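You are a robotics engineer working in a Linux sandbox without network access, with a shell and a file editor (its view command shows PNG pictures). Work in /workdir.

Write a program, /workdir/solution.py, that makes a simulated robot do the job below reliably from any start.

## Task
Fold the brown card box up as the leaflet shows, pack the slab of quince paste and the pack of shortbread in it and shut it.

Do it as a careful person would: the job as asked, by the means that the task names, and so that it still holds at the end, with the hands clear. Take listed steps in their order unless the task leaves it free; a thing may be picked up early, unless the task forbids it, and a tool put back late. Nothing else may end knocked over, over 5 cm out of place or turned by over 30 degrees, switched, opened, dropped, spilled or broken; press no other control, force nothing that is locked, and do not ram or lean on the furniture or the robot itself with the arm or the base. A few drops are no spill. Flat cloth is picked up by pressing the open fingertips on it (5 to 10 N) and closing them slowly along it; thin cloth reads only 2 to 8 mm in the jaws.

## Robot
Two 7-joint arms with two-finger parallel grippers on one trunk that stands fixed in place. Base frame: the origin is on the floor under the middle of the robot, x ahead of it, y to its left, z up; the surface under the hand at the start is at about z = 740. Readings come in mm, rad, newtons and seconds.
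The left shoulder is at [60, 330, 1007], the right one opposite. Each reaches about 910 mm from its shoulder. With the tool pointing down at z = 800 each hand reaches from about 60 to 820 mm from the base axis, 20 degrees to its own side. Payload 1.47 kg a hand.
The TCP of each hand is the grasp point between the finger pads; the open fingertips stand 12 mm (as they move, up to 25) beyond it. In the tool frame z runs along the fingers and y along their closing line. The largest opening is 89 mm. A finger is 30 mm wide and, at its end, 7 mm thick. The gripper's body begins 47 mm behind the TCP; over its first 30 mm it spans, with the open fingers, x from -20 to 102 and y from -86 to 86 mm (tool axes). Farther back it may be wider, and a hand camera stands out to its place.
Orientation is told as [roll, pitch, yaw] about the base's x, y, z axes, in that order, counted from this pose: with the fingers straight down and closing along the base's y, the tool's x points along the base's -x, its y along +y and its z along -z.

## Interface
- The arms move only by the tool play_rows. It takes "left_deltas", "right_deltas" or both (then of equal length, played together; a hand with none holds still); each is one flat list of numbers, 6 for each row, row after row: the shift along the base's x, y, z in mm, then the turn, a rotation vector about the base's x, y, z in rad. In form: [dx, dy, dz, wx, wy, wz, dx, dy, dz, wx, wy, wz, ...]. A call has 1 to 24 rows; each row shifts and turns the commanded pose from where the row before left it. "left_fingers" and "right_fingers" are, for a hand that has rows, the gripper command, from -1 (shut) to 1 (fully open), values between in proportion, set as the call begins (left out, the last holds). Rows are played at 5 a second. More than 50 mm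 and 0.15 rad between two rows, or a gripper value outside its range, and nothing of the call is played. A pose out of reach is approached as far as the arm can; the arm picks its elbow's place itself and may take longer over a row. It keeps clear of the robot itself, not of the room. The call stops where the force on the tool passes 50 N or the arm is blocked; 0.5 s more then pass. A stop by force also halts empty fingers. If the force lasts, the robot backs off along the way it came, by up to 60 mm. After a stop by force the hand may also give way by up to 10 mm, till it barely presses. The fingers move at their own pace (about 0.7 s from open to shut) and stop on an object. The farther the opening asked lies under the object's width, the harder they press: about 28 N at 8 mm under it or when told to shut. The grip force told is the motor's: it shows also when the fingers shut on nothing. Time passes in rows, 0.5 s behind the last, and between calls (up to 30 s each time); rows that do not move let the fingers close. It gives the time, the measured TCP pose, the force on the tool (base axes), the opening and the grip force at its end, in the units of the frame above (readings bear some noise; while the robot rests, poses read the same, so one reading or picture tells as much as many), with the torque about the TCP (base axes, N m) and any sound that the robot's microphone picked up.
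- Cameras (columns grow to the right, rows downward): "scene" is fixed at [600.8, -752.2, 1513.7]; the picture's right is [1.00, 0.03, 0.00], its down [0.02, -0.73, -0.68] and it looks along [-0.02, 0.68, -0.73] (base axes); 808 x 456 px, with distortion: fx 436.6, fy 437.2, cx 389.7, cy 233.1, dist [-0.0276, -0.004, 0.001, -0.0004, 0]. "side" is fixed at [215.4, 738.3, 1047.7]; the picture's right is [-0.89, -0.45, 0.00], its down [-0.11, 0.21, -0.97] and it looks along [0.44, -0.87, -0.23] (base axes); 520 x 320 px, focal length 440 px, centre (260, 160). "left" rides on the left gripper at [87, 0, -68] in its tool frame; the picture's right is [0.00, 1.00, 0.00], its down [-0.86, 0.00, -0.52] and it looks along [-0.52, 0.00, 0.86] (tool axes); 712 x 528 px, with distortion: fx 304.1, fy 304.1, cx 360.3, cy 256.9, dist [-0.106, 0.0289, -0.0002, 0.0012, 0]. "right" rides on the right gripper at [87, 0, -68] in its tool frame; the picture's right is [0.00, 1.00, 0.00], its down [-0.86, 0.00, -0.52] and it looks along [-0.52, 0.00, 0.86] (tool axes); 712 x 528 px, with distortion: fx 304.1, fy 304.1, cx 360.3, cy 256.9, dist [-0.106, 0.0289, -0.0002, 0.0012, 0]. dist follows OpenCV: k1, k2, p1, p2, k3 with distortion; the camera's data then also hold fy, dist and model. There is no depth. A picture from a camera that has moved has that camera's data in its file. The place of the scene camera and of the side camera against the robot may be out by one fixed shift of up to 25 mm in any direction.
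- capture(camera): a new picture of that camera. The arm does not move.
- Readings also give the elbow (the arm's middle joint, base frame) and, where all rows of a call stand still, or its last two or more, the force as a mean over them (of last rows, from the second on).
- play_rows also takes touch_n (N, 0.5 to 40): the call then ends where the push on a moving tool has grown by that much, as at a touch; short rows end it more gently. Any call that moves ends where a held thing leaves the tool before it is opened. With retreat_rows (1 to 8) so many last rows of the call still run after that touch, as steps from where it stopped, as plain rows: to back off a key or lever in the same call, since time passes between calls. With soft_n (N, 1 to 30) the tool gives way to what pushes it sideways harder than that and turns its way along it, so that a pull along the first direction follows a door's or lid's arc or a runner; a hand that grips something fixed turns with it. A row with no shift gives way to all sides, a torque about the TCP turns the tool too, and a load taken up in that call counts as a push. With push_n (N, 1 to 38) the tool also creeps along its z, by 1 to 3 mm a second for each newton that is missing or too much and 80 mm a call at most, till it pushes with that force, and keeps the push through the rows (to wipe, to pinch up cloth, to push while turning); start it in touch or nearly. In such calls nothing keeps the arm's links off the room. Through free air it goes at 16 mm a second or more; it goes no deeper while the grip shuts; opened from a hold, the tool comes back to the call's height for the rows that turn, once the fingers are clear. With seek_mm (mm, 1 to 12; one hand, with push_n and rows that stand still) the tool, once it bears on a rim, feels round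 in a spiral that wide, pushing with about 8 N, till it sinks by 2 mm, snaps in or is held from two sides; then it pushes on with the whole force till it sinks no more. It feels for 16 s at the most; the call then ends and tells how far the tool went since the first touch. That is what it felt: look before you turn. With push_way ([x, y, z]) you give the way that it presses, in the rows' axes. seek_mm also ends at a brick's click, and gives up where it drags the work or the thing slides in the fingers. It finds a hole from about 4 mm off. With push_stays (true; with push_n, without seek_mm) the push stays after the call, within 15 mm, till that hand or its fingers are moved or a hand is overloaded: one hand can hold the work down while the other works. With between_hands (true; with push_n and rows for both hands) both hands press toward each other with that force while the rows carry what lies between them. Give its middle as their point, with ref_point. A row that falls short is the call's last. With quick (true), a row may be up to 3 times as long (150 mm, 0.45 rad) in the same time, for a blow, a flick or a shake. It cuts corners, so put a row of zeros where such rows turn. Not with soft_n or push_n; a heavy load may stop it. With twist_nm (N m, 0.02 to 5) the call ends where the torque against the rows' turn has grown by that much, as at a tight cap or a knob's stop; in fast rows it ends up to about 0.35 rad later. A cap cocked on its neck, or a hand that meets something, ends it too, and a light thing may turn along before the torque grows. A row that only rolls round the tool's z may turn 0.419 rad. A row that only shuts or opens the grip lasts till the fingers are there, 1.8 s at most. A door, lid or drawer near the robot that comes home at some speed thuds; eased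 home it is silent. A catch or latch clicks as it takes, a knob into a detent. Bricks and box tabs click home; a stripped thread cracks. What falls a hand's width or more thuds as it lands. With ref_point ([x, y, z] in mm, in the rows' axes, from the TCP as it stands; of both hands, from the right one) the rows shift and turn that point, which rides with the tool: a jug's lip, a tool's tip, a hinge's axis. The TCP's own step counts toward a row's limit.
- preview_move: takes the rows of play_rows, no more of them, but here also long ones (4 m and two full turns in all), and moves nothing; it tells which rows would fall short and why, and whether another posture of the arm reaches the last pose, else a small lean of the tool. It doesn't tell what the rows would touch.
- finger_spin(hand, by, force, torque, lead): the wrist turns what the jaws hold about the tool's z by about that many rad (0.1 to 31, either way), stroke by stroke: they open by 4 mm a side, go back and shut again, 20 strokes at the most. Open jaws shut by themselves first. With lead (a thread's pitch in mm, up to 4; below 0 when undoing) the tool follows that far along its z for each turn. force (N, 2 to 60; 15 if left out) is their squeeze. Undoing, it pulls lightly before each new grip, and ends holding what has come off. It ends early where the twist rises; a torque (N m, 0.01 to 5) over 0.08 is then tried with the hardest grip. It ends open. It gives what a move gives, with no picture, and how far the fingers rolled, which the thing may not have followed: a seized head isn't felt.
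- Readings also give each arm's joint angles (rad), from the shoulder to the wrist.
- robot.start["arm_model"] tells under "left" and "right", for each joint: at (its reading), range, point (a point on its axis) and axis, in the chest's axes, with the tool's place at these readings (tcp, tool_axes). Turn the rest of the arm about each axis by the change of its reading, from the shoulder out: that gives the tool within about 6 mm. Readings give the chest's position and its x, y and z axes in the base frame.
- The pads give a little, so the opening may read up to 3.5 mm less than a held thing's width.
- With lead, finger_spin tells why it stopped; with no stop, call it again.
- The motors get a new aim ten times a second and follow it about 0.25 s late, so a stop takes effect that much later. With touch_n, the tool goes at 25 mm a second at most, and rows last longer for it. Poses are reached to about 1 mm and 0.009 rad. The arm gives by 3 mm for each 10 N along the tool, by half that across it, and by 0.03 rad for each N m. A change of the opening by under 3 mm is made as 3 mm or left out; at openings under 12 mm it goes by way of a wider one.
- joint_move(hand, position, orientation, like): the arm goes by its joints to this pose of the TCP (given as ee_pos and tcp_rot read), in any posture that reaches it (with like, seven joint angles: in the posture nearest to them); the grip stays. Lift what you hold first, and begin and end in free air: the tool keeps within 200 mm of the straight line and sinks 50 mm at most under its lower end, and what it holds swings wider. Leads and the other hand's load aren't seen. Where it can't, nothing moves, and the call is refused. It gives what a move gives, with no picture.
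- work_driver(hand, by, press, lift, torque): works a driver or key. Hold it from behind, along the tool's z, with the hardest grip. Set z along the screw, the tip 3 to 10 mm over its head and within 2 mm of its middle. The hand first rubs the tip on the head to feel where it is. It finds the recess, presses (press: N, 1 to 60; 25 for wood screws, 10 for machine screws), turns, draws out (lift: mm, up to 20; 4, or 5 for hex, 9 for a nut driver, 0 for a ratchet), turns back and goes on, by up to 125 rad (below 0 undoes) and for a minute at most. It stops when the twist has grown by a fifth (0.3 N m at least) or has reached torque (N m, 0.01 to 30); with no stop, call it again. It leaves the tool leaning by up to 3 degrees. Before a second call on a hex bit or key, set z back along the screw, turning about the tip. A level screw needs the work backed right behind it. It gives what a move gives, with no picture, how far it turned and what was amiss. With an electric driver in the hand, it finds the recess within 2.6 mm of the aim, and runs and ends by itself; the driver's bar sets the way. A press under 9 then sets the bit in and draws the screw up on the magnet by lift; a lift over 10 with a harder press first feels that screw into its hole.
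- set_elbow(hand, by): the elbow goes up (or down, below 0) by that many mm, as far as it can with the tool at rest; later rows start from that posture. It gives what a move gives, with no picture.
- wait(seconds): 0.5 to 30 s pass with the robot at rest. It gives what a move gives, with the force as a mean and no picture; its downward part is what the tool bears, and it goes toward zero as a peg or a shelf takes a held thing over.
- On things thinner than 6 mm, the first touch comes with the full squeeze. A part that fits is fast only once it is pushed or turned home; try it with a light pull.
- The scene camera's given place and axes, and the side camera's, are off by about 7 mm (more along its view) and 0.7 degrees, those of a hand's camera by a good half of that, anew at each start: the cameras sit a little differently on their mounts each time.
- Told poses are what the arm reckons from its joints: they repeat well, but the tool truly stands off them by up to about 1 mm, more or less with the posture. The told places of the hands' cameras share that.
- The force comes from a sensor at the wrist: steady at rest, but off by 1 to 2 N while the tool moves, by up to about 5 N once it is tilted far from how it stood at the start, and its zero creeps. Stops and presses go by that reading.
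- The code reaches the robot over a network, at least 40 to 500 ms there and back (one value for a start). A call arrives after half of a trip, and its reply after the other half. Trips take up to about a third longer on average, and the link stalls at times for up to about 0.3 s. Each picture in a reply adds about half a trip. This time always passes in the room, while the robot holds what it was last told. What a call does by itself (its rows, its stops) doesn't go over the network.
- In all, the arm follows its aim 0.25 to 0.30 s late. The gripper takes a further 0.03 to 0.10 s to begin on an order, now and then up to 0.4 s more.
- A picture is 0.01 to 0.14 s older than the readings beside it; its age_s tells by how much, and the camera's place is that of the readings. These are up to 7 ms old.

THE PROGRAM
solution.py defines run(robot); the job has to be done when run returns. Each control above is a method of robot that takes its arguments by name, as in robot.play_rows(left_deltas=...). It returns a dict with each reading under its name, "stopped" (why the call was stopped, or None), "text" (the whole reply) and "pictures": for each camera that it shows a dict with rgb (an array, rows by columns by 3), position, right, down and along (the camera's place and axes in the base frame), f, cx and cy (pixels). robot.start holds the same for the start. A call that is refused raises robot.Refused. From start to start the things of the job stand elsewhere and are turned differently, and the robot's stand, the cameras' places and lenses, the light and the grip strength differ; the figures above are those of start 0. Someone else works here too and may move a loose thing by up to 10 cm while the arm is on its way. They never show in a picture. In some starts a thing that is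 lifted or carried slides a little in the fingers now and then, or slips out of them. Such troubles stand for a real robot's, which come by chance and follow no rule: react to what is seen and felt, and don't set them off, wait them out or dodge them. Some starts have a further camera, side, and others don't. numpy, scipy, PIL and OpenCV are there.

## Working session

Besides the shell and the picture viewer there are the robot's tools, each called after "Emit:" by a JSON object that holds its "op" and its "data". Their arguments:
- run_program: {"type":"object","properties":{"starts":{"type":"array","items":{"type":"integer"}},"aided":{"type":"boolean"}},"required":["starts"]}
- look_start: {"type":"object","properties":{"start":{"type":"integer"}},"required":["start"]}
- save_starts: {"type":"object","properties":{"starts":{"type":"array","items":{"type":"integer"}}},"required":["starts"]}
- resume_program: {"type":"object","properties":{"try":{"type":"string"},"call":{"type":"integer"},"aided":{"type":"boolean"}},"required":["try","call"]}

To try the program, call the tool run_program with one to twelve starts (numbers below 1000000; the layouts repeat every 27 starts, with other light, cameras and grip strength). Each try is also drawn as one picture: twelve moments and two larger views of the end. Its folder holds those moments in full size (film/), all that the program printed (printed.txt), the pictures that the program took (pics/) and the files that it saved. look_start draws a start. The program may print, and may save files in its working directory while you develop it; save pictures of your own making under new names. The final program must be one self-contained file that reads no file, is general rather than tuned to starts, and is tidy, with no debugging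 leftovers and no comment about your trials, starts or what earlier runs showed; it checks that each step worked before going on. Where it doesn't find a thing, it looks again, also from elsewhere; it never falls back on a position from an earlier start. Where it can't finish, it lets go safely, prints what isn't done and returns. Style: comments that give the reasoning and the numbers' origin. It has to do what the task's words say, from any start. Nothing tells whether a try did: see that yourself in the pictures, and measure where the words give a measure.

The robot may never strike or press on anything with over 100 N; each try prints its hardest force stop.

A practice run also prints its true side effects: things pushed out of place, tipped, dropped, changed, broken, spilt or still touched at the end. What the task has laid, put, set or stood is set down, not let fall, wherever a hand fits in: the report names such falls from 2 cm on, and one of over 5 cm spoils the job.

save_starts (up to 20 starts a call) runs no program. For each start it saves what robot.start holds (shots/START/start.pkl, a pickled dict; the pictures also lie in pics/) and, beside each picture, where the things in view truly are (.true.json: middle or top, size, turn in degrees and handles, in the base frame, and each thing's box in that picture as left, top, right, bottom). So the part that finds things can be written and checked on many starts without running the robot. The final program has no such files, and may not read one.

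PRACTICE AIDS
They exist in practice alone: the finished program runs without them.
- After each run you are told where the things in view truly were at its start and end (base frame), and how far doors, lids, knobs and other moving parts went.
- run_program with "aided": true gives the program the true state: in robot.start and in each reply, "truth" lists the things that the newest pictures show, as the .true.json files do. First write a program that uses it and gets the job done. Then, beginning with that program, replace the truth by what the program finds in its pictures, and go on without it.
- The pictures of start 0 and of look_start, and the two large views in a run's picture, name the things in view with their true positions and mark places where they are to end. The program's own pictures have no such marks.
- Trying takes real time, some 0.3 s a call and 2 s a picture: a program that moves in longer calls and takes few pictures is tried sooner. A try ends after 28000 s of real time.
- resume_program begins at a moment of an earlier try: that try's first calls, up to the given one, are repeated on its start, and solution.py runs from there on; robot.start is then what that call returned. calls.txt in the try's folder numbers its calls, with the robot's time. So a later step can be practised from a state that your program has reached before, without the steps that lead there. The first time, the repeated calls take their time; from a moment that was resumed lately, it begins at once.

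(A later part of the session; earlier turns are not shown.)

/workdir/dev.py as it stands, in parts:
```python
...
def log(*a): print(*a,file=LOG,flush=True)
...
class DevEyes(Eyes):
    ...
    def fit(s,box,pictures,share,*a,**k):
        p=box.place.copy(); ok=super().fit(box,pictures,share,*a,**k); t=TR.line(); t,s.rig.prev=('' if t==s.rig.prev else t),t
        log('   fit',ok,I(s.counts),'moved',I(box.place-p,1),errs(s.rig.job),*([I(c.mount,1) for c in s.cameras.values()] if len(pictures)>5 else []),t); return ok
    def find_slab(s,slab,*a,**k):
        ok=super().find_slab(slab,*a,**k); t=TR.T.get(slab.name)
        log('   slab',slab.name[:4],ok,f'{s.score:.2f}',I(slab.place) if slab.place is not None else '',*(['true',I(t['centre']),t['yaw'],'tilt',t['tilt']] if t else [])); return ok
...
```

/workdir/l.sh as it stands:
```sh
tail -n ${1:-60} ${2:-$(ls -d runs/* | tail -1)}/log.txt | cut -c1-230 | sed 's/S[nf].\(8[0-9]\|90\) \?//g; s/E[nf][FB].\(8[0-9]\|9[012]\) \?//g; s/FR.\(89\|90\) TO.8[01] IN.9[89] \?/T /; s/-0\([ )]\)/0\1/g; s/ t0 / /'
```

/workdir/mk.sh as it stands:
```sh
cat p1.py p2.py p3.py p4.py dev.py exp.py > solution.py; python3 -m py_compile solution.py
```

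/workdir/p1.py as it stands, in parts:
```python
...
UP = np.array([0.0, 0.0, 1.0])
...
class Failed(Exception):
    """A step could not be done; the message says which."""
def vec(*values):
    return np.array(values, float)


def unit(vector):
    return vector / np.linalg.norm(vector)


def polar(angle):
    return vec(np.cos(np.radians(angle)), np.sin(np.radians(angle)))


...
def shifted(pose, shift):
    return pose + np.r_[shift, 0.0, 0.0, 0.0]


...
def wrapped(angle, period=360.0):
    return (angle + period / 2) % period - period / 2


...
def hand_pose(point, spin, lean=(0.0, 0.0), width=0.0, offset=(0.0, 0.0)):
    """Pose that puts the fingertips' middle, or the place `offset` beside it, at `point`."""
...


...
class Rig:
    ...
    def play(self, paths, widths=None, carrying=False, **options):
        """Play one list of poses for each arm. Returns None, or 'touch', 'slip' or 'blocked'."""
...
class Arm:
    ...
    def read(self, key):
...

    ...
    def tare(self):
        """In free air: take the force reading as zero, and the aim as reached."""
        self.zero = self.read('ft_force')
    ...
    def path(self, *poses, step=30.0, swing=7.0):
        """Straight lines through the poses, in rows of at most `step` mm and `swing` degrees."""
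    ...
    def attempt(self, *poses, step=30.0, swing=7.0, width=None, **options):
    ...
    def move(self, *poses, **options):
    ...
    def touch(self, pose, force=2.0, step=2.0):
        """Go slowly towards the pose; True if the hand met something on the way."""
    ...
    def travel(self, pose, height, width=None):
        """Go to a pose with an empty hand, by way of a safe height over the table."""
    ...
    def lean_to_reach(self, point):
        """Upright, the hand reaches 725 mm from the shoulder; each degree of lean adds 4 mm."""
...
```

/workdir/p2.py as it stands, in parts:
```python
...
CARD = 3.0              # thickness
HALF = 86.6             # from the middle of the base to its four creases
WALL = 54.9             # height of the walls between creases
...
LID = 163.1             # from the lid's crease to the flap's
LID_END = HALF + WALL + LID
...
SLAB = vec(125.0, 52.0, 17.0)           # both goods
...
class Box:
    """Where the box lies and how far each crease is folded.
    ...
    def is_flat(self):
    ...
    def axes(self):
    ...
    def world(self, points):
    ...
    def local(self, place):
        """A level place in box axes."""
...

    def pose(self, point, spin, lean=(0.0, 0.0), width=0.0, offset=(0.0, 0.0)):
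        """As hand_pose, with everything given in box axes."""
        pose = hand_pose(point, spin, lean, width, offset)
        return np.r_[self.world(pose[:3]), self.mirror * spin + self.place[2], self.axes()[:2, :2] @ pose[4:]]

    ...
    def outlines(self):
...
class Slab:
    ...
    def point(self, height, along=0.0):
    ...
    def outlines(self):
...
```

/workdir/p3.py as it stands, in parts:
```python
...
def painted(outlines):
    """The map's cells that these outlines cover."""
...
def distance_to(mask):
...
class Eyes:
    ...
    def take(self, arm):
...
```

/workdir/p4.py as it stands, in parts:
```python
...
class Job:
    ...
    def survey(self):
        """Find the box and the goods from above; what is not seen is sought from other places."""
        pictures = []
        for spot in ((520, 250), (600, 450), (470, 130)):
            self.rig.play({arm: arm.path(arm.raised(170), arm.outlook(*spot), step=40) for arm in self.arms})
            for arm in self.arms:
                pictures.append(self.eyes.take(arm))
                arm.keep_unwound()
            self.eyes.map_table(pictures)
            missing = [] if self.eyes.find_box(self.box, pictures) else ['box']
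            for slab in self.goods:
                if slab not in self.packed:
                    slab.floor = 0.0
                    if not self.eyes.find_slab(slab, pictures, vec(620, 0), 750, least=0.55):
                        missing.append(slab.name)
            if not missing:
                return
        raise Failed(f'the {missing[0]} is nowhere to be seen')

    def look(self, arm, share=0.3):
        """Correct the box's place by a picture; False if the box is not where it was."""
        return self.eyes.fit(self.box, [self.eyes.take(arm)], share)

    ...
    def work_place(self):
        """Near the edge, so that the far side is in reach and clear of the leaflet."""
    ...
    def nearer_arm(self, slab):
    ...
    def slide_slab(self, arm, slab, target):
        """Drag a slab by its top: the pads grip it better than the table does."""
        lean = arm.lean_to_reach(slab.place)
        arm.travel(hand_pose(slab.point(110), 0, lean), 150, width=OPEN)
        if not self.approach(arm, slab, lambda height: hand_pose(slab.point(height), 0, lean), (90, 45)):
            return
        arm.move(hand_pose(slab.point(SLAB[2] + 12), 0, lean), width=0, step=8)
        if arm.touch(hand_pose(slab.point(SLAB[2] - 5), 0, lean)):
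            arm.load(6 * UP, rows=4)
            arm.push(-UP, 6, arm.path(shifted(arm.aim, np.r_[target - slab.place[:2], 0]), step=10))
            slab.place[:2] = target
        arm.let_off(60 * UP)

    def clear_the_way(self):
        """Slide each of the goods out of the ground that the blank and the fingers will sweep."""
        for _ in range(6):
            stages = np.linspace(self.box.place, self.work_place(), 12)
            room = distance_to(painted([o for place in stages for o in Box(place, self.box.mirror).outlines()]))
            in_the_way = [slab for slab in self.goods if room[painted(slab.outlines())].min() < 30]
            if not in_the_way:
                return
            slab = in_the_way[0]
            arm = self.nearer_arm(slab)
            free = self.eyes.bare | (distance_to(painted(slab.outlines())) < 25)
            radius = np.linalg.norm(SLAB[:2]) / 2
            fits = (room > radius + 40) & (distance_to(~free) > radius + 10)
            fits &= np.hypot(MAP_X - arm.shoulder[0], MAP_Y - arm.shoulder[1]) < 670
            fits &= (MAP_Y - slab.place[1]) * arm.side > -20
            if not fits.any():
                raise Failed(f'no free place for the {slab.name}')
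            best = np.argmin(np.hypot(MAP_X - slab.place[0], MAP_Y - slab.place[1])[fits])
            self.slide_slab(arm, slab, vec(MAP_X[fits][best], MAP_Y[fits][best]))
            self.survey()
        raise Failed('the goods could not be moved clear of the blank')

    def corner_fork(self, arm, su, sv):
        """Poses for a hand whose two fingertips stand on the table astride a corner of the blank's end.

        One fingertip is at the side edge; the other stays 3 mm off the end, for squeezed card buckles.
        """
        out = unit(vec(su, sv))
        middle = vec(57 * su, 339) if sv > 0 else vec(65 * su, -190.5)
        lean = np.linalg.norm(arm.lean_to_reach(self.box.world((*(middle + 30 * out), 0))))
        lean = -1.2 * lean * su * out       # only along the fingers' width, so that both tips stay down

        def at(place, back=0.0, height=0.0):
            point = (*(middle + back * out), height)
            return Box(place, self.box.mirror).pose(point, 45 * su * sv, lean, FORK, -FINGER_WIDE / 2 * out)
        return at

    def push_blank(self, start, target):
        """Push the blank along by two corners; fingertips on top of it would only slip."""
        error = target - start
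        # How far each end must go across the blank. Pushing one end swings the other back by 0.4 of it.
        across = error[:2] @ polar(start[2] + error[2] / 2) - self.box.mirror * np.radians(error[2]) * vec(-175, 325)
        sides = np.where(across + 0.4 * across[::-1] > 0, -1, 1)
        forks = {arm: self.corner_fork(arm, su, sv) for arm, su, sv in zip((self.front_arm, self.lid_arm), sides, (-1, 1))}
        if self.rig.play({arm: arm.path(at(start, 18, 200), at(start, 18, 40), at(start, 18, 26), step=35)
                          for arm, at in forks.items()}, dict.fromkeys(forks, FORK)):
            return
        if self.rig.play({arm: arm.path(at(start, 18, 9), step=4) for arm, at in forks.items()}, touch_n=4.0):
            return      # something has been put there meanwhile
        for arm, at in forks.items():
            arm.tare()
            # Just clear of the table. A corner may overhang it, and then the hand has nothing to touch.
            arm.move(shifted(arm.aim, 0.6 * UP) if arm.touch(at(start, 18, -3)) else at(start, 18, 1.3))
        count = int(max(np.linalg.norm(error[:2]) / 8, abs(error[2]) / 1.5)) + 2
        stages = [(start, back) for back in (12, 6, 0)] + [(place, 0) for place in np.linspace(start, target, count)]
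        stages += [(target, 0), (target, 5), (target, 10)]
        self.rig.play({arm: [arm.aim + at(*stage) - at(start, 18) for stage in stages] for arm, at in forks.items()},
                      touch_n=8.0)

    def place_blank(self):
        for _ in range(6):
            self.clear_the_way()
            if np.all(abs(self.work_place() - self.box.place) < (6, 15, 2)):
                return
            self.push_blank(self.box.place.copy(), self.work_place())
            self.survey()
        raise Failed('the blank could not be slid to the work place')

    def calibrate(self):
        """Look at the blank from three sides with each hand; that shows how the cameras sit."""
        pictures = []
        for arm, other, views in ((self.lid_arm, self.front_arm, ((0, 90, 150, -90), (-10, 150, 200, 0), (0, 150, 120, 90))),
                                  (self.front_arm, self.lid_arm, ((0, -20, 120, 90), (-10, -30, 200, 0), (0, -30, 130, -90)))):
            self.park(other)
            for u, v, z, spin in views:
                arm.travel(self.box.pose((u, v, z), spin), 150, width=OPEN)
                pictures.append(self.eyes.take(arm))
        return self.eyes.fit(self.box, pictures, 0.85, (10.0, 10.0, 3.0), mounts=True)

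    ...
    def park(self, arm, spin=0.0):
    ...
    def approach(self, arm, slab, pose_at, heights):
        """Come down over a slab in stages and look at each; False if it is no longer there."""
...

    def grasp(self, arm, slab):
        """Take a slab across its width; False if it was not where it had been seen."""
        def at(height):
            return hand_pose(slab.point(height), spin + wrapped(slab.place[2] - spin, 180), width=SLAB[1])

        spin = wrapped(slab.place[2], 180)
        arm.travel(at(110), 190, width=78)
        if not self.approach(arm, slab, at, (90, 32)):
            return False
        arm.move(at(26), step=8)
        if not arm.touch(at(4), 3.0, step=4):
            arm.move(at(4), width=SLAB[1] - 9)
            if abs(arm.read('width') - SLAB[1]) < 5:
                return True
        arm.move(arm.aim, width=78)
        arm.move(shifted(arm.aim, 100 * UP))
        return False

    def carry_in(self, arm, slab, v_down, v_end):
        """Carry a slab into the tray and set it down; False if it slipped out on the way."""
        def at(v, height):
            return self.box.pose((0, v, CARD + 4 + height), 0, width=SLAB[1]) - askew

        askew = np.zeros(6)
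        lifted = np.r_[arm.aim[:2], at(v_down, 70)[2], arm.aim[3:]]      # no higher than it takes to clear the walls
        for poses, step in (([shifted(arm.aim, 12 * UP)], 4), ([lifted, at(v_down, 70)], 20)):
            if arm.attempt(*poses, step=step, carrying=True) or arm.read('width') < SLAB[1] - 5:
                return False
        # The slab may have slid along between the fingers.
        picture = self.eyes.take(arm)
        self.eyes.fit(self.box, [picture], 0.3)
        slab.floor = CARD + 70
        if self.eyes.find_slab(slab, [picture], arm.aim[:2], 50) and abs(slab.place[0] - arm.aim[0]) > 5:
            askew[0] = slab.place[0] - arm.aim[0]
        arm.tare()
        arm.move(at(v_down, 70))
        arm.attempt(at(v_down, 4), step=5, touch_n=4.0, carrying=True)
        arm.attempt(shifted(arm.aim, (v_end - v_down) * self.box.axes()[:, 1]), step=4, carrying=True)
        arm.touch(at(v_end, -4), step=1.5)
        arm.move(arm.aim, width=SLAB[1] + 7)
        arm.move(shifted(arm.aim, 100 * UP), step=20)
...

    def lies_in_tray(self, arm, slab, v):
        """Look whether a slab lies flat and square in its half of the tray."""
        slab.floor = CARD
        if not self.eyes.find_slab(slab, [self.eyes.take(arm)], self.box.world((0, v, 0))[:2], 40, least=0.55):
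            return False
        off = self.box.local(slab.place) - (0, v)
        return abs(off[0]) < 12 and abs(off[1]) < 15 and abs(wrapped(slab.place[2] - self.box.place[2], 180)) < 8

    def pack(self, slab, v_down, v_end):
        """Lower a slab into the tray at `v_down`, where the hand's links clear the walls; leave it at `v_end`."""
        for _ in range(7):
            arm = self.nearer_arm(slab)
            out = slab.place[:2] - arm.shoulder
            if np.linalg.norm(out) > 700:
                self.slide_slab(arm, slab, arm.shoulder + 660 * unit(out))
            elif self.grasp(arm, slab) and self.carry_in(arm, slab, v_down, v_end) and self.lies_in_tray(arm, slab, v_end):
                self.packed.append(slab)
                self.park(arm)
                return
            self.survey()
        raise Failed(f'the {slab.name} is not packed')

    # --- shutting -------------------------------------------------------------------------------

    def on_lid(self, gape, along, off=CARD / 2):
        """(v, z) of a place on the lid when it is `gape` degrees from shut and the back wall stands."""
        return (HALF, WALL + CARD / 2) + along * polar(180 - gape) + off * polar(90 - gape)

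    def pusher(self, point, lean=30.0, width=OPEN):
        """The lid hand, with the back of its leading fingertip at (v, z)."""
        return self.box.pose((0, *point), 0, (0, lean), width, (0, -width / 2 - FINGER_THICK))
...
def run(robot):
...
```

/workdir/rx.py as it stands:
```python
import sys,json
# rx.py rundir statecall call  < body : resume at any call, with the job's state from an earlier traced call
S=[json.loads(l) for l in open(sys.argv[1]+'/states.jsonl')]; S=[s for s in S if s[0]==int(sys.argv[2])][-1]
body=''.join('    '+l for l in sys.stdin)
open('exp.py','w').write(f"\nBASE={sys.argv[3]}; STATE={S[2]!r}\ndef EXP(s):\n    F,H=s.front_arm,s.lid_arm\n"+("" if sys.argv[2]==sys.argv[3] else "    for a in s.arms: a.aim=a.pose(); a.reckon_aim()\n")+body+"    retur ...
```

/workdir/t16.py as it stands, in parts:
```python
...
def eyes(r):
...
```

```bash
cd /workdir && python3 - <<'P'
s=open('p4.py').read()
def rep(a,b,c=1):
    global s
    assert s.count(a)>=1,a
    s=s.replace(a,b)
def between(a,b,new):
    global s
    i=s.index(a); j=s.index(b,i); s=s[:i]+new+s[j:]
between("            for slab in self.goods:\n                if slab not in self.packed:","            if not missing:",'''            missing += [slab.name for slab in self.goods if slab not in self.packed and not self.seek(slab, pictures)]
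''')
rep('''    def look(self, arm, share=0.3):''','''    def seek(self, slab, pictures):
        """Find a slab on the table or, if it has been dropped there, on the lid or in the tray."""
        slab.floor = 0.0
        found = self.eyes.find_slab(slab, pictures, vec(620, 0), 750, least=0.55)
        if self.box.is_flat() or found and not self.box.covers(slab.place):
            return found
        slab.floor = CARD
        return self.eyes.find_slab(slab, pictures, self.box.world((0, 110, 0))[:2], 230) or found

    def look(self, arm, share=0.3):''')
rep("lambda height: hand_pose(slab.point(height), 0, lean), (90, 45)):","lambda height: hand_pose(slab.point(height), 0, lean), (90, 55)):")
rep('''        arm.move(hand_pose(slab.point(SLAB[2] + 12), 0, lean), width=0, step=8)
''','''        arm.move(arm.aim, width=0)
        arm.move(hand_pose(slab.point(SLAB[2] + 30), 0, lean), step=8)
''')
rep('''            stages = np.linspace(self.box.place, self.work_place(), 12)
            room = distance_to(painted([o for place in stages for o in Box(place, self.box.mirror).outlines()]))
''','''            forks = [vec(*[(*(middle + along * out + across * out[::-1] * (1, -1)), 0) for along, across in ((0, 0), (30, 16), (30, -16))])
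                     for middle, out in self.corners_to_push()]
            stages = [Box(place, self.box.mirror) for place in np.linspace(self.box.place, self.work_place(), 12)]
            room = distance_to(painted([o for box in stages for o in box.outlines() + [box.world(fork) for fork in forks]]))
''')
between("    def corner_fork(self, arm, su, sv):","        lean = np.linalg.norm(arm.lean_to_reach(self.box.world((*(middle",'''    def corners_to_push(self):
        """For the front hand and the lid hand: the corner to push the blank by, and the way out from it."""
        error = self.work_place() - self.box.place
        # How far each end must go across the blank. Pushing one end swings the other back by 0.4 of it.
        across = error[:2] @ polar(self.box.place[2] + error[2] / 2) - self.box.mirror * np.radians(error[2]) * vec(-175, 325)
        front, lid = np.where(across + 0.4 * across[::-1] > 0, -1, 1)
        return (vec(65 * front, -190.5), unit(vec(front, -1))), (vec(57 * lid, 339), unit(vec(lid, 1)))

    def corner_fork(self, arm, middle, out):
        """Poses for a hand whose two fingertips stand on the table astride a corner of the blank's end.

        One fingertip is at the side edge; the other stays 3 mm off the end, for squeezed card buckles.
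        """
        su, sv = np.sign(out)
''')
between("    def push_blank(self, start, target):","        if self.rig.play({arm: arm.path(at(start, 18, 200)",'''    def push_blank(self):
        """Push the blank along by two corners; fingertips on top of it would only slip."""
        start, target = self.box.place.copy(), self.work_place()
        error = target - start
        forks = {arm: self.corner_fork(arm, *corner) for arm, corner in zip((self.front_arm, self.lid_arm), self.corners_to_push())}
''')
between("    def place_blank(self):","    def calibrate(self):",'''    def place_blank(self):
        for slack in (1, 1, 1, 1.5, 2, 2.5):
            self.clear_the_way()
            if np.all(abs(self.work_place() - self.box.place) < slack * vec(6, 15, 2)):
                return
            self.push_blank()
            self.survey()
        raise Failed('the blank could not be slid to the work place')

''')
between("    def grasp(self, arm, slab):","    def lies_in_tray(",'''    def grasp(self, arm, slab):
        """Take a slab across its width; False if it was not where it had been seen, or a finger met something."""
        def at(height):
            return hand_pose(slab.point(height), spin + wrapped(slab.place[2] - spin, 180), width=SLAB[1])

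        spin = wrapped(slab.place[2], 180)
        near_box = self.box.covers(slab.place, margin=110)
        width = SLAB[1] + (12 if near_box else 26)
        arm.travel(at(110), 190, width=width)
        if not self.approach(arm, slab, at, (90, 62 if near_box else 32)):
            return False
        if not arm.touch(at(4), 3.0, step=4):
            arm.move(at(4), width=SLAB[1] - 9)
            if abs(arm.read('width') - SLAB[1]) < 5:
                return True
        arm.move(arm.aim, width=width)
        arm.move(shifted(arm.aim, 100 * UP))
        return False

    def carry_in(self, arm, slab, v_down, v_end):
        """Carry a slab into the tray and set it down; False if it slipped out on the way."""
        def at(v, height):
            return self.box.pose((0, v, CARD + 4 + height), 0, width=SLAB[1]) - askew

        def lost(*poses, **options):
            return arm.attempt(*poses, carrying=True, **options) in ('slip', 'blocked') or arm.read('width') < SLAB[1] - 5

        askew = np.zeros(6)
        lifted = np.r_[arm.aim[:2], at(v_down, 70)[2], arm.aim[3:]]      # no higher than it takes to clear the walls
        if lost(shifted(arm.aim, 12 * UP), step=4) or lost(lifted, at(v_down, 70), step=20):
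            return False
        # The slab may have slid along between the fingers.
        picture = self.eyes.take(arm)
        self.eyes.fit(self.box, [picture], 0.3)
        slab.floor = CARD + 70
        if self.eyes.find_slab(slab, [picture], arm.aim[:2], 50) and abs(slab.place[0] - arm.aim[0]) > 5:
            askew[0] = slab.place[0] - arm.aim[0]
        arm.tare()
        if lost(at(v_down, 70)) or lost(at(v_down, 4), step=5, touch_n=4.0):
            return False
        arm.attempt(shifted(arm.aim, (v_end - v_down) * self.box.axes()[:, 1]), step=4, carrying=True)
        arm.touch(at(v_end, -4), step=1.5)
        arm.move(arm.aim, width=SLAB[1] + 7)
        arm.move(shifted(arm.aim, 100 * UP), step=20)
        return True

''')
between("    def pack(self, slab, v_down, v_end):","    # --- shutting",'''    def roomier_place(self, slab, v_tray):
        """Where to slide a slab that the fingers find no room beside: away from the box's walls."""
        u, v = self.box.local(slab.place)
        if self.box.covers(slab.place):
            return self.box.world((0, v_tray if v < HALF else HALF + WALL + LID / 2, 0))[:2]
        target = slab.place[:2] + 50 * self.box.axes()[:2, :2] @ unit(vec(u, v - np.clip(v, 0, LID_END - HALF)))
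        return np.maximum(target, (self.eyes.table_edge + 75, -np.inf))

    def pack(self, slab, v_down, v_end):
        """Lower a slab into the tray at `v_down`, where the hand's links clear the walls; leave it at `v_end`."""
        hemmed_in = False
        for _ in range(9):
            arm, before, missed = self.nearer_arm(slab), slab.place[:2].copy(), False
            if np.linalg.norm(before - arm.shoulder) > 700:
                self.slide_slab(arm, slab, arm.shoulder + 660 * unit(before - arm.shoulder))
            elif hemmed_in:
                self.slide_slab(arm, slab, self.roomier_place(slab, v_down + 6))
            elif not self.grasp(arm, slab):
                missed = True
            elif self.carry_in(arm, slab, v_down, v_end) and self.lies_in_tray(arm, slab, v_end):
                self.packed.append(slab)
                self.park(arm)
                return
            self.survey()
            hemmed_in = missed and np.linalg.norm(slab.place[:2] - before) < 15
        raise Failed(f'the {slab.name} is not packed')

''')
open('p4.py','w').write(s)
s=open('p2.py').read()
rep('''    def pose(self, point, spin,''','''    def covers(self, place, margin=0.0):
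        """Whether a level place is within the tray or on the open lid, or within `margin` of them."""
        u, v = self.local(place)
        return abs(u) < HALF + margin and -HALF - margin < v < LID_END + margin

    def pose(self, point, spin,''')
open('p2.py','w').write(s)
P
grep -n '^== pack' runs/062_start70/log.txt
cat > drop.txt <<'P'
DROPS=%s
real=Job.carry_in
def carry(j,arm,slab,vd,ve):
    if not DROPS: return real(j,arm,slab,vd,ve)
    u,v,sp=DROPS.pop(0); p=j.box.pose((u,v,CARD+74),sp,width=SLAB[1]); log('>> DROP at',u,v,sp)
    arm.move(np.r_[arm.aim[:2],p[2],arm.aim[3:]],p,step=20); arm.move(arm.aim,width=70); return False
Job.carry_in=carry
for it in range(2):
    try: s.pack(s.goods[%d],%s); break
    except Failed as e:
        log('pack failed',e)
        if 'nowhere' in str(e): break
P
python3 - <<'P'
import subprocess,re
c=[l.split()[2] for l in open('/workdir/runs/062_start70/log.txt') if l.startswith('== pack')]
body=open('/workdir/drop.txt').read()%("[(10,235,10),(0,160,5),(0,48,0),(0,290,10),(0,95,0)]",1,"48,38")
subprocess.run(['python3','rx.py','runs/062_start70',c[1],c[1]],input=body,text=True,cwd='/workdir'); print(c)
P
sh mk.sh
```

```text
304:== pack 293 726s
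327:== pack 313 758s
['293', '313']
```

Emit:
{"op": "resume_program", "data": {"try": "062_start70", "call": 313, "aided": true}}

```text
start 70: the program ran to its end; ended at 938 s after 112 calls; force stops 0; side effects: pack of shortbread was let fall 4 cm into its place; picture: runs/063_start70/film.png
truly, at the start (base frame, mm): brown card box middle [576.0, -244.0, 741.0], turned -15.0 degrees; slab of quince paste middle [689.0, -569.0, 748.0], turned -19.0 degrees; brown card box inside top [576.0, -242.0, 743.0], turned -15.0 degrees; pack of shortbread middle [608.0, 281.0, 748.0], turned -95.0 degrees; brown card box left lid wing middle [534.0, 1.0, 741.0], turned to 0.0 degrees (shut 90.0, open 0.0); brown card box left back ear middle [494.0, -106.0, 741.0], turned to 0.0 degrees (shut 90.0, open 0.0); brown card box inner wall middle [531.0, -414.0, 741.0], turned to -0.0 degrees (shut 90.0, open 0.0); brown card box wall top middle [539.0, -384.0, 741.0], turned to -0.0 degrees (shut 90.0, open 0.0); brown card box left front ear middle [437.0, -324.0, 741.0], turned to -0.0 degrees (shut 90.0, open 0.0); brown card box lid middle [633.0, -28.0, 741.0], turned to 0.0 degrees (shut 90.0, open 0.0); brown card box front wall middle [546.0, -355.0, 741.0], turned to -0.0 degrees (shut 90.0, open 0.0); brown card box lid flap middle [660.0, 73.0, 741.0], turned to 0.0 degrees (shut 90.0, open 0.0); brown card box back wall middle [605.0, -134.0, 741.0], turned to -0.0 degrees (shut 90.0, open 0.0); brown card box left side middle [465.0, -215.0, 741.0], turned to -0.0 degrees (shut 90.0, open 0.0); brown card box right front ear middle [657.0, -382.0, 741.0], turned to -0.0 degrees (shut 90.0, open 0.0); brown card box right lid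 wing middle [734.0, -51.0, 741.0], turned to 0.0 degrees (shut 90.0, open 0.0)
truly, at the end (base frame, mm): brown card box middle [511.0, -127.0, 741.0], turned -4.0 degrees; slab of quince paste middle [513.0, -146.0, 751.0], turned -4.0 degrees; brown card box inside top [511.0, -125.0, 743.0], turned -4.0 degrees; pack of shortbread middle [518.0, -22.0, 769.0], turned 175.0 degrees; brown card box wall top middle [505.0, -210.0, 797.0], turned to 81.0 degrees (shut 90.0, open 0.0); brown card box left side middle [424.0, -121.0, 769.0], turned to 88.8 degrees (shut 90.0, open 0.0); brown card box left lid wing middle [446.0, 105.0, 763.0], turned to 92.0 degrees (shut 90.0, open 0.0); brown card box left front ear middle [447.0, -206.0, 770.0], turned to 89.6 degrees (shut 90.0, open 0.0); brown card box inner wall middle [505.0, -206.0, 770.0], turned to 98.1 degrees (shut 90.0, open 0.0); brown card box left back ear middle [459.0, -38.0, 770.0], turned to 86.3 degrees (shut 90.0, open 0.0); brown card box front wall middle [505.0, -213.0, 769.0], turned to 89.6 degrees (shut 90.0, open 0.0); brown card box lid flap middle [533.0, 190.0, 761.0], turned to 56.2 degrees (shut 90.0, open 0.0); brown card box right front ear middle [563.0, -214.0, 770.0], turned to 89.6 degrees (shut 90.0, open 0.0); brown card box right side middle [598.0, -133.0, 769.0], turned to 88.7 degrees (shut 90.0, open 0.0); brown card box right back ear middle [574.0, -47.0, 770.0], turned to 89.1 degrees (shut 90.0, open 0.0); brown card box lid middle [527.0, 96.0, 742.0], turned to -0.3 degrees (shut 90.0, open 0.0)
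truly, parts that move: brown card box left lid wing turns from 90 (shut) to 0 (open) degrees: 0 at the start, 0 to 154 on the way, 92 at the end; brown card box left back ear turns from 90 (shut) to 0 (open) degrees: 0 at the start, -2.4 to 149.9 on the way, 86.3 at the end; brown card box inner wall turns from 90 (shut) to 0 (open) degrees: -0 at the start, -1.3 to 106.1 on the way, 98.1 at the end; brown card box wall top turns from 90 (shut) to 0 (open) degrees: -0 at the start, -0 to 96.2 on the way, 81 at the end; brown card box left front ear turns from 90 (shut) to 0 (open) degrees: -0 at the start, -2.4 to 144.1 on the way, 89.6 at the end; brown card box lid turns from 90 (shut) to 0 (open) degrees: 0 at the start, -0.4 to 13.1 on the way, -0.3 at the end; brown card box front wall turns from 90 (shut) to 0 (open) degrees: -0 at the start, -0 to 91.8 on the way, 89.6 at the end; brown card box lid flap turns from 90 (shut) to 0 (open) degrees: 0 at the start, 0 to 109.3 on the way, 56.2 at the end
```

```bash
cd /workdir && sh l.sh 300 | cut -c1-150 | sed -E 's/\| ([0-9]+ -?[0-9]+ -?[0-9]+) .*/| \1/' | grep -v -E 'approach|fit True|survey|==' | head -90
```

```text
314 grasp:1264 H(80 462 108) f(0 0 0) w78  | 511 -127 -4
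   slab pack True 0.71 622 332 85 true 621 332 748 -95.0 tilt 0
   slab pack True 0.67 622 331 86 true 621 332 748 -95.0 tilt 0
319 grasp:1267 H(78 465 1) f(0 0 0) w78  | 511 -127 -4
320 grasp:1268 H(78 465 3) f(0 0 0) w52  
>> DROP at 10 235 10
321 pack:1329 H(10 235 75) f(0 0 0) w52  | 511 -127 -4
322 pack:1329 H(10 235 75) f(0 0 0) w70  | 511 -127 -4
   slab pack True 0.61 538 105 10 true 541 105 751 -170.0 tilt 0
   slab pack True 0.81 539 107 10 true 541 105 751 -170.0 tilt 0
326 grasp:1264 H(13 234 110) f(0 0 1) w64  | 511 -127 -4
   slab pack True 0.80 540 105 10 true 541 105 751 -170.0 tilt 0
   slab pack True 0.77 540 105 10 true 541 105 751 -170.0 tilt 0
331 grasp:1267 H(14 233 4) f(0 0 0) w64  
332 grasp:1268 H(14 232 5) f(0 0 0) w52  
>> DROP at 0 160 5
333 pack:1329 H(1 160 75) f(0 0 -1) w52  | 511 -127 -4
334 pack:1329 H(1 160 75) f(0 0 0) w70  
   slab pack True 0.63 520 36 2 true 523 34 751 -178.0 tilt 0
   slab pack True 0.82 521 34 2 true 523 34 751 -178.0 tilt 0
338 grasp:1264 H(-1 160 112) f(0 0 0) w64  | 511 -127 -4
   slab pack True 0.83 521 33 2 true 523 34 751 -178.0 tilt 0
   slab pack True 0.78 522 33 2 true 523 34 751 -178.0 tilt 0
343 grasp:1267 H(0 159 5) f(0 1 0) w64  
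344 grasp:1268 H(0 159 4) f(-1 1 0) w52  
>> DROP at 0 48 0
345 pack:1329 H(0 48 74) f(0 1 -1) w52  | 511 -127 -4
346 pack:1329 H(0 47 74) f(0 1 0) w70  
   slab pack True 0.56 514 -77 -2 true 516 -78 751 178.0 tilt 0
   slab pack True 0.79 513 -79 -2 true 516 -78 751 178.0 tilt 0
350 grasp:1264 F(0 47 110) f(0 0 0) w64  | 511 -127 -4
   slab pack True 0.72 514 -80 -2 true 516 -78 751 178.0 tilt 0
   slab pack True 0.65 514 -80 -2 true 516 -78 751 178.0 tilt 0
355 grasp:1267 F(2 46 8) f(0 0 1) w64 TOUCH 
356 grasp:1271 F(2 46 8) f(0 0 0) w64  
357 grasp:1272 F(2 46 107) f(0 0 0) w64  
   slab pack True 0.57 514 -77 -2 true 516 -78 751 178.0 tilt 0
   slab pack True 0.79 514 -79 -2 true 516 -78 751 178.0 tilt 0
361 slide_slab:824 F(2 48 113) f(0 0 0) w88  | 511 -127 -4
   slab pack True 0.77 514 -79 -2 true 516 -78 751 178.0 tilt 0
   slab pack True 0.66 514 -79 -2 true 516 -78 751 178.0 tilt 0
366 slide_slab:827 F(2 47 57) f(0 0 0) w0  
367 slide_slab:828 F(2 47 50) f(0 0 0) w0  
368 slide_slab:829 F(1 47 20) f(0 0 1) w0 TOUCH 
369 slide_slab:830 F(1 47 20) f(1 0 6) w0  | 511 -127 -4
370 slide_slab:831 F(-1 54 19) f(0 0 7) w0  | 511 -127 -4
371 slide_slab:833 F(0 54 80) f(0 0 0) w0  
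   slab pack False 0.54 513 -72 -2 true 514 -72 751 174.0 tilt 0
   slab pack True 0.76 512 -73 174 true 514 -72 751 174.0 tilt 0
375 grasp:1264 F(-1 54 111) f(0 1 0) w63  | 511 -127 -4
   slab pack True 0.77 513 -73 174 true 514 -72 751 174.0 tilt 0
   slab pack True 0.66 513 -73 174 true 514 -72 751 174.0 tilt 0
380 grasp:1267 F(-1 53 4) f(0 0 0) w63  
381 grasp:1268 F(-1 53 5) f(0 0 0) w52  
>> DROP at 0 290 10
382 pack:1329 F(-1 289 74) f(0 0 -1) w52  | 511 -127 -4
383 pack:1329 F(-1 289 74) f(0 0 0) w70  | 511 -127 -4
   slab pack True 0.60 542 129 173 true 545 131 751 173.0 tilt 0
   slab pack True 0.76 544 130 173 true 545 131 751 173.0 tilt 0
   slab pack True 0.44 438 256 90 true 545 131 751 173.0 tilt 0
   slab pack True 0.63 543 130 173 true 545 131 751 173.0 tilt 0
   slab pack True 0.81 544 131 173 true 545 131 751 173.0 tilt 0
   slab pack True 0.45 437 263 90 true 545 131 751 173.0 tilt 0
   slab pack True 0.62 542 130 173 true 545 131 751 173.0 tilt 0
   slab pack True 0.84 543 131 173 true 545 131 751 173.0 tilt 0
401 grasp:1264 H(16 258 110) f(0 -1 1) w64  | 511 -127 -4
   slab pack True 0.75 544 131 173 true 545 131 751 173.0 tilt 0
   slab pack True 0.72 544 130 173 true 545 131 751 173.0 tilt 0
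406 grasp:1267 H(17 257 4) f(0 0 0) w64  
407 grasp:1268 H(16 257 4) f(0 0 0) w52  
>> DROP at 0 95 0
408 pack:1329 H(0 95 75) f(0 0 -1) w52  | 511 -127 -4
409 pack:1329 H(0 95 75) f(0 0 0) w70  
   slab pack False 0.44 544 130 173 true 518 -22 769 175.0 tilt 90
   slab pack True 0.42 503 92 86 true 518 -22 769 175.0 tilt 90
pack failed the pack of shortbread is not packed
413 grasp:1264 H(-21 215 111) f(0 0 0) w64  | 511 -127 -4
   slab pack False 0.35 503 92 86 true 518 -22 769 175.0 tilt 90
   slab pack False 0.42 503 92 86 true 518 -22 769 175.0 tilt 90
   slab pack False 0.42 503 92 86 true 518 -22 769 175.0 tilt 90
   slab pack False 0.42 503 92 86 true 518 -22 769 175.0 tilt 90
   slab pack False 0.42 503 92 86 true 518 -22 769 175.0 tilt 90
   slab pack False 0.42 503 92 86 true 518 -22 769 175.0 tilt 90
   slab pack False 0.42 503 92 86 true 518 -22 769 175.0 tilt 90
pack failed the pack of shortbread is nowhere to be seen
DONE | 511 -127 -4
```

```bash
cd /workdir; ls; wc -l p1.py p2.py p3.py p4.py dev.py exp.py; cat p1.py
```

```text
__pycache__
data.py
dev.py
drop.txt
exp.py
geo.py
geom.py
j.py
kin.py
l.sh
last.sh
lay.py
lib.py
m.png
mk.sh
mont.py
old
p1.py
p2.py
p3.py
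p4.py
pics
res.py
runs
rx.py
shots
solution.py
start0
steps.py
summ.py
t1.py
t10.py
t11.py
t12.py
t13.py
t14.py
t15.py
t16.py
t17.py
t18.py
t2.py
t3.py
t4.py
t5.py
t6.py
t7.py
t8.py
t9.py
v.png
v.sh
vis.py
w.sh
  291 p1.py
  156 p2.py
  285 p3.py
  697 p4.py
  123 dev.py
   17 exp.py
 1569 total
"""Fold the brown card box, pack the quince paste and the shortbread, shut the lid.

The flat blank is first slid to a place where both arms reach all of it. One hand then holds it
down while the other folds. The hand cameras follow the box with a model of its panels.

Lengths are in mm, forces in N, angles in degrees. A pose is (x, y, z, spin, lean x, lean y): the
place of the shut fingertips, the hand's turn about its own axis (0: camera on the far side), and
a level vector that tells how far, and which way, the hand's body leans from upright.
"""
import re

import cv2
import numpy as np
from scipy.spatial.transform import Rotation

TABLE = 740.0                       # height of the table top, as given
UP = np.array([0.0, 0.0, 1.0])
SHUT_TIP = 25.0                     # the shut fingertips stand this far beyond the TCP
OPEN = 89.0                         # largest opening
FINGER_WIDE, FINGER_THICK = 30.0, 7.0


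class Failed(Exception):
    """A step could not be done; the message says which."""


def vec(*values):
    return np.array(values, float)


def unit(vector):
    return vector / np.linalg.norm(vector)


def polar(angle):
    return vec(np.cos(np.radians(angle)), np.sin(np.radians(angle)))


def turn(angle, axis=UP):
    return Rotation.from_rotvec(np.radians(angle) * np.asarray(axis, float)).as_matrix()


def leaning(lean):
    """Rotation that tips the upright towards the level vector `lean`, by that vector's length."""
    return turn(1.0, (-lean[1], lean[0], 0.0))


def tool_axes(pose):
    return leaning(pose[4:]) @ turn(pose[3]) @ np.diag([1.0, -1.0, -1.0])


def shifted(pose, shift):
    return pose + np.r_[shift, 0.0, 0.0, 0.0]


def at_least(pose, height):
    return np.r_[pose[:2], max(pose[2], TABLE + height), pose[3:]]


def wrapped(angle, period=360.0):
    return (angle + period / 2) % period - period / 2


def tip_setback(width):
    """How far the fingertips stand behind their shut place: each swings on a link 55 mm long."""
    return 54.7 - np.sqrt(55.0 ** 2 - (width / 2 - 9.0) ** 2)


def hand_pose(point, spin, lean=(0.0, 0.0), width=0.0, offset=(0.0, 0.0)):
    """Pose that puts the fingertips' middle, or the place `offset` beside it, at `point`."""
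    return np.r_[np.asarray(point, float) - leaning(lean) @ vec(*offset, tip_setback(width)), spin, lean]


# ------------------------------------------------------------------------------------------------
# The arms

class Rig:
    """The robot with its newest readings; plays paths of poses as rows."""

    def __init__(self, robot):
        self.robot = robot
        self.reply = robot.start
        self.heard = ''
        self.left, self.right = Arm(self, 'left'), Arm(self, 'right')

    def call(self, control, **arguments):
        reply = getattr(self.robot, control)(**arguments)
        if control != 'capture':        # a picture comes without readings
            self.reply = reply
        self.heard += reply.get('heard') or ''
        return reply

    def wait(self, seconds):
        self.call('wait', seconds=seconds)

    def play(self, paths, widths=None, carrying=False, **options):
        """Play one list of poses for each arm. Returns None, or 'touch', 'slip' or 'blocked'."""
        arms, count = list(paths), max(len(path) for path in paths.values())
        rows = [[paths[arm][min(row, len(paths[arm]) - 1)] for arm in arms] for row in range(count)]
        for arm, width in (widths or {}).items():
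            options[arm.name + '_fingers'] = float(np.clip(2 * width / OPEN - 1, -1, 1))
        stops = 0
        while rows and stops < 5:
            # A stop sets the aims back, so that the way to the next row may take several.
            parts = max(len(arm.path(pose, step=45, swing=7.1)) for arm, pose in zip(arms, rows[0]))
            rows[:1] = np.linspace([arm.aim for arm in arms], rows[0], parts + 1)[1:]
            deltas = {arm.name + '_deltas': arm.rows(path) for arm, path in zip(arms, zip(*rows[:24]))}
            stopped = self.call('play_rows', **deltas, **options)['stopped']
            for arm in arms:
                arm.catch_up(stopped or 'out of reach' in self.reply['text'])
            if not stopped:
                rows = rows[24:]
                continue
            holders = [arm for arm in (self.left, self.right) if arm.press and arm not in arms]
            if 'as was asked' in stopped:
                return 'touch'
            if 'held thing left' in stopped:
                # Leaving card that the fingers only pressed on is told as a slip too.
                if carrying:
                    return 'slip'
            elif holders and f'{holders[0].name} hand' in stopped:
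                # A jolt of the box has overloaded the hand that holds it, and so ended its push.
                holders[0].catch_up(stopped)
                holders[0].bear_down(holders[0].press)
            else:
                return 'blocked'
            row = re.search(r'row (\d+)', stopped)
            rows = rows[min(max(1, int(row.group(1)) - 1) if row else 0, len(rows) - 1):]
            stops += 1
        return 'blocked' if rows else None


class Arm:
    """One arm. `aim` is the commanded pose, which under load is not where the hand stands."""

    def __init__(self, rig, name):
        self.rig, self.name = rig, name
        self.side = 1.0 if name == 'left' else -1.0
        self.model = rig.robot.start['arm_model'][name]
        self.shoulder = vec(*self.model['point'][0][:2])
        self.zero = np.zeros(3)
        self.press = 0.0        # the force with which the hand is to hold the box down
        self.aim = np.zeros(6)
        self.aim = self.pose()

    def read(self, key):
        return np.array(self.rig.reply[f'{self.name}_{key}'], float)

    def force(self):
        return self.read('ft_force') - self.zero

    def tare(self):
        """In free air: take the force reading as zero, and the aim as reached."""
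        self.zero = self.read('ft_force')
        self.aim = self.pose()

    def pose(self):
        axes = Rotation.from_euler('xyz', self.read('tcp_rot')).as_matrix() @ np.diag([-1.0, 1.0, -1.0])
        up = -axes[:, 2]
        lean = np.degrees(up[:2] / np.sinc(np.arccos(min(up[2], 1.0)) / np.pi))
        ahead = leaning(lean).T @ axes[:, 0]
        spin = self.aim[3] + wrapped(np.degrees(np.arctan2(ahead[1], ahead[0])) - self.aim[3])
        return np.r_[self.read('ee_pos') - SHUT_TIP * up, spin, lean]

    def compliance(self):
        """How far the fingertips give per newton, as a matrix: soft joints, and a soft hand."""
        axes, points, frame, origin = [], [], np.eye(3), np.zeros(3)
        changes = np.degrees(self.read('joint angles') - self.model['at'])
        for axis, point, change in zip(self.model['axis'], self.model['point'], changes):
            axes.append(frame @ axis)
            points.append(frame @ point + origin)
            frame = turn(change, axes[-1]) @ frame
            origin = points[-1] - frame @ point
        along = tool_axes(self.aim)[:, 2]
        levers = np.cross(axes, frame @ self.model['tcp'] + origin + 20 * along - np.array(points))
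        # Fitted to how the hand gives way when it pushes on the table; the outer joints are softer.
        joints = 0.82e-6 * vec(1, 1, 1.5, 1.5, 1.5, 1.9, 1.9)
        return (levers.T * joints) @ levers + 0.17 * np.eye(3) + 0.13 * np.outer(along, along)

    def rows(self, path):
        deltas = []
        for pose in path:
            before, after = tool_axes(self.aim), tool_axes(pose)
            deltas += list(pose[:3] - self.aim[:3] - SHUT_TIP * (after - before)[:, 2])
            deltas += list(Rotation.from_matrix(after @ before.T).as_rotvec())
            self.aim = np.array(pose, float)
        return [float(delta) for delta in deltas]

    def catch_up(self, stopped):
        """Rows are relative, so errors add up: in free air the measured pose corrects the aim."""
        if stopped:
            self.aim = self.pose()
        elif np.linalg.norm(self.force()) < 1.5:
            self.aim = self.aim + 0.6 * (self.pose() - self.aim)

    def reckon_aim(self):
        """After a force-led push the aim lies beyond the hand by what the arm gives."""
        self.aim[:3] = self.pose()[:3] - self.compliance() @ self.force()

    def path(self, *poses, step=30.0, swing=7.0):
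        """Straight lines through the poses, in rows of at most `step` mm and `swing` degrees."""
        rows, start = [], self.aim
        for pose in poses:
            change = pose - start
            count = int(max(1, np.ceil(np.linalg.norm(change[:3]) / step), np.ceil(np.linalg.norm(change[3:]) / swing)))
            rows += [start + change * (row + 1) / count for row in range(count)]
            start = pose
        return rows

    def attempt(self, *poses, step=30.0, swing=7.0, width=None, **options):
        widths = None if width is None else {self: width}
        return self.rig.play({self: self.path(*poses, step=step, swing=swing)}, widths, **options)

    def move(self, *poses, **options):
        if self.attempt(*poses, **options) == 'blocked':
            raise Failed(f'the {self.name} hand was blocked')

    def touch(self, pose, force=2.0, step=2.0):
        """Go slowly towards the pose; True if the hand met something on the way."""
        return self.attempt(pose, step=step, touch_n=force) is not None

    def raised(self, height):
        return at_least(self.aim, height)

    def travel(self, pose, height, width=None):
        """Go to a pose with an empty hand, by way of a safe height over the table."""
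        self.keep_unwound()
        self.move(self.raised(height), at_least(pose, height), pose, step=40, width=width)
        self.tare()

    def push(self, way, force, poses=None, rows=5, **options):
        """Creep along `way` till the push is `force`, and keep it so through the poses."""
        self.move(*(poses or [self.aim] * rows), push_n=float(force), push_way=[float(x) for x in way], **options)
        self.reckon_aim()

    def load(self, reaction, rows=7, **options):
        """Build up a force on the hand; creeping the way the arm gives keeps side forces out."""
        way = -unit(self.compliance() @ reaction)
        self.push(way, -reaction @ way, rows=rows, **options)

    def bear_down(self, force):
        """Press down, and keep pressing while the other hand works."""
        self.press = force
        self.load(force * UP, push_stays=True)

    def let_off(self, shift):
        """Take the load off where the hand stands, so that it drags nothing along; then leave."""
        self.press = 0.0
        self.reckon_aim()
        here = np.r_[self.pose()[:3], self.aim[3:]]
        self.move(*self.path(here, step=8), shifted(here, shift), step=15)
        self.tare()

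    def lean_to_reach(self, point):
        """Upright, the hand reaches 725 mm from the shoulder; each degree of lean adds 4 mm."""
        out = np.asarray(point[:2]) - self.shoulder
        return -unit(out) * np.clip((np.linalg.norm(out) - 690) / 4, 0, 40)

    def outlook(self, x=520, y=250):
        """High over the table, with the camera looking nearly straight down."""
        return vec(x, y * self.side, TABLE + 370, 0, -24, 0)

    def unwind(self):
        """Go to the outlook by the joints, into a posture with the elbow up and all joints in mid range."""
        self.move(self.raised(370), np.r_[450, 300 * self.side, TABLE + 370, self.aim[3:]], step=40)
        pose = self.outlook()
        axes = tool_axes(pose)
        reply = self.rig.call(
            'joint_move', hand=self.name, position=[float(x) for x in pose[:3] - SHUT_TIP * axes[:, 2]],
            orientation=[float(x) for x in Rotation.from_matrix(axes @ np.diag([-1.0, 1.0, -1.0])).as_euler('xyz')],
            like=[0.0, 0.2, 0.3, 1.6, 0.0, 1.3, 0.1])
        self.aim = pose
        self.tare()
        if reply['stopped']:
            raise Failed(f'the {self.name} arm was blocked')

    def keep_unwound(self):
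        """Near the shoulder the first and third joints can wind up against each other, towards their ends."""
        if abs(self.read('joint angles')[0]) > 1.9:
            self.unwind()

    def let_go(self):
        """Set down a slab if the hand has one, open a little, and rise clear."""
        width = float(self.read('width'))
        self.let_off(np.zeros(3))
        if width > 40 and self.read('finger_force') > 8:
            self.touch(np.r_[self.aim[:2], TABLE + 2, self.aim[3:]], 4.0, step=4)
        self.move(self.aim, width=width + 10)
        self.move(self.raised(260), step=15)
```

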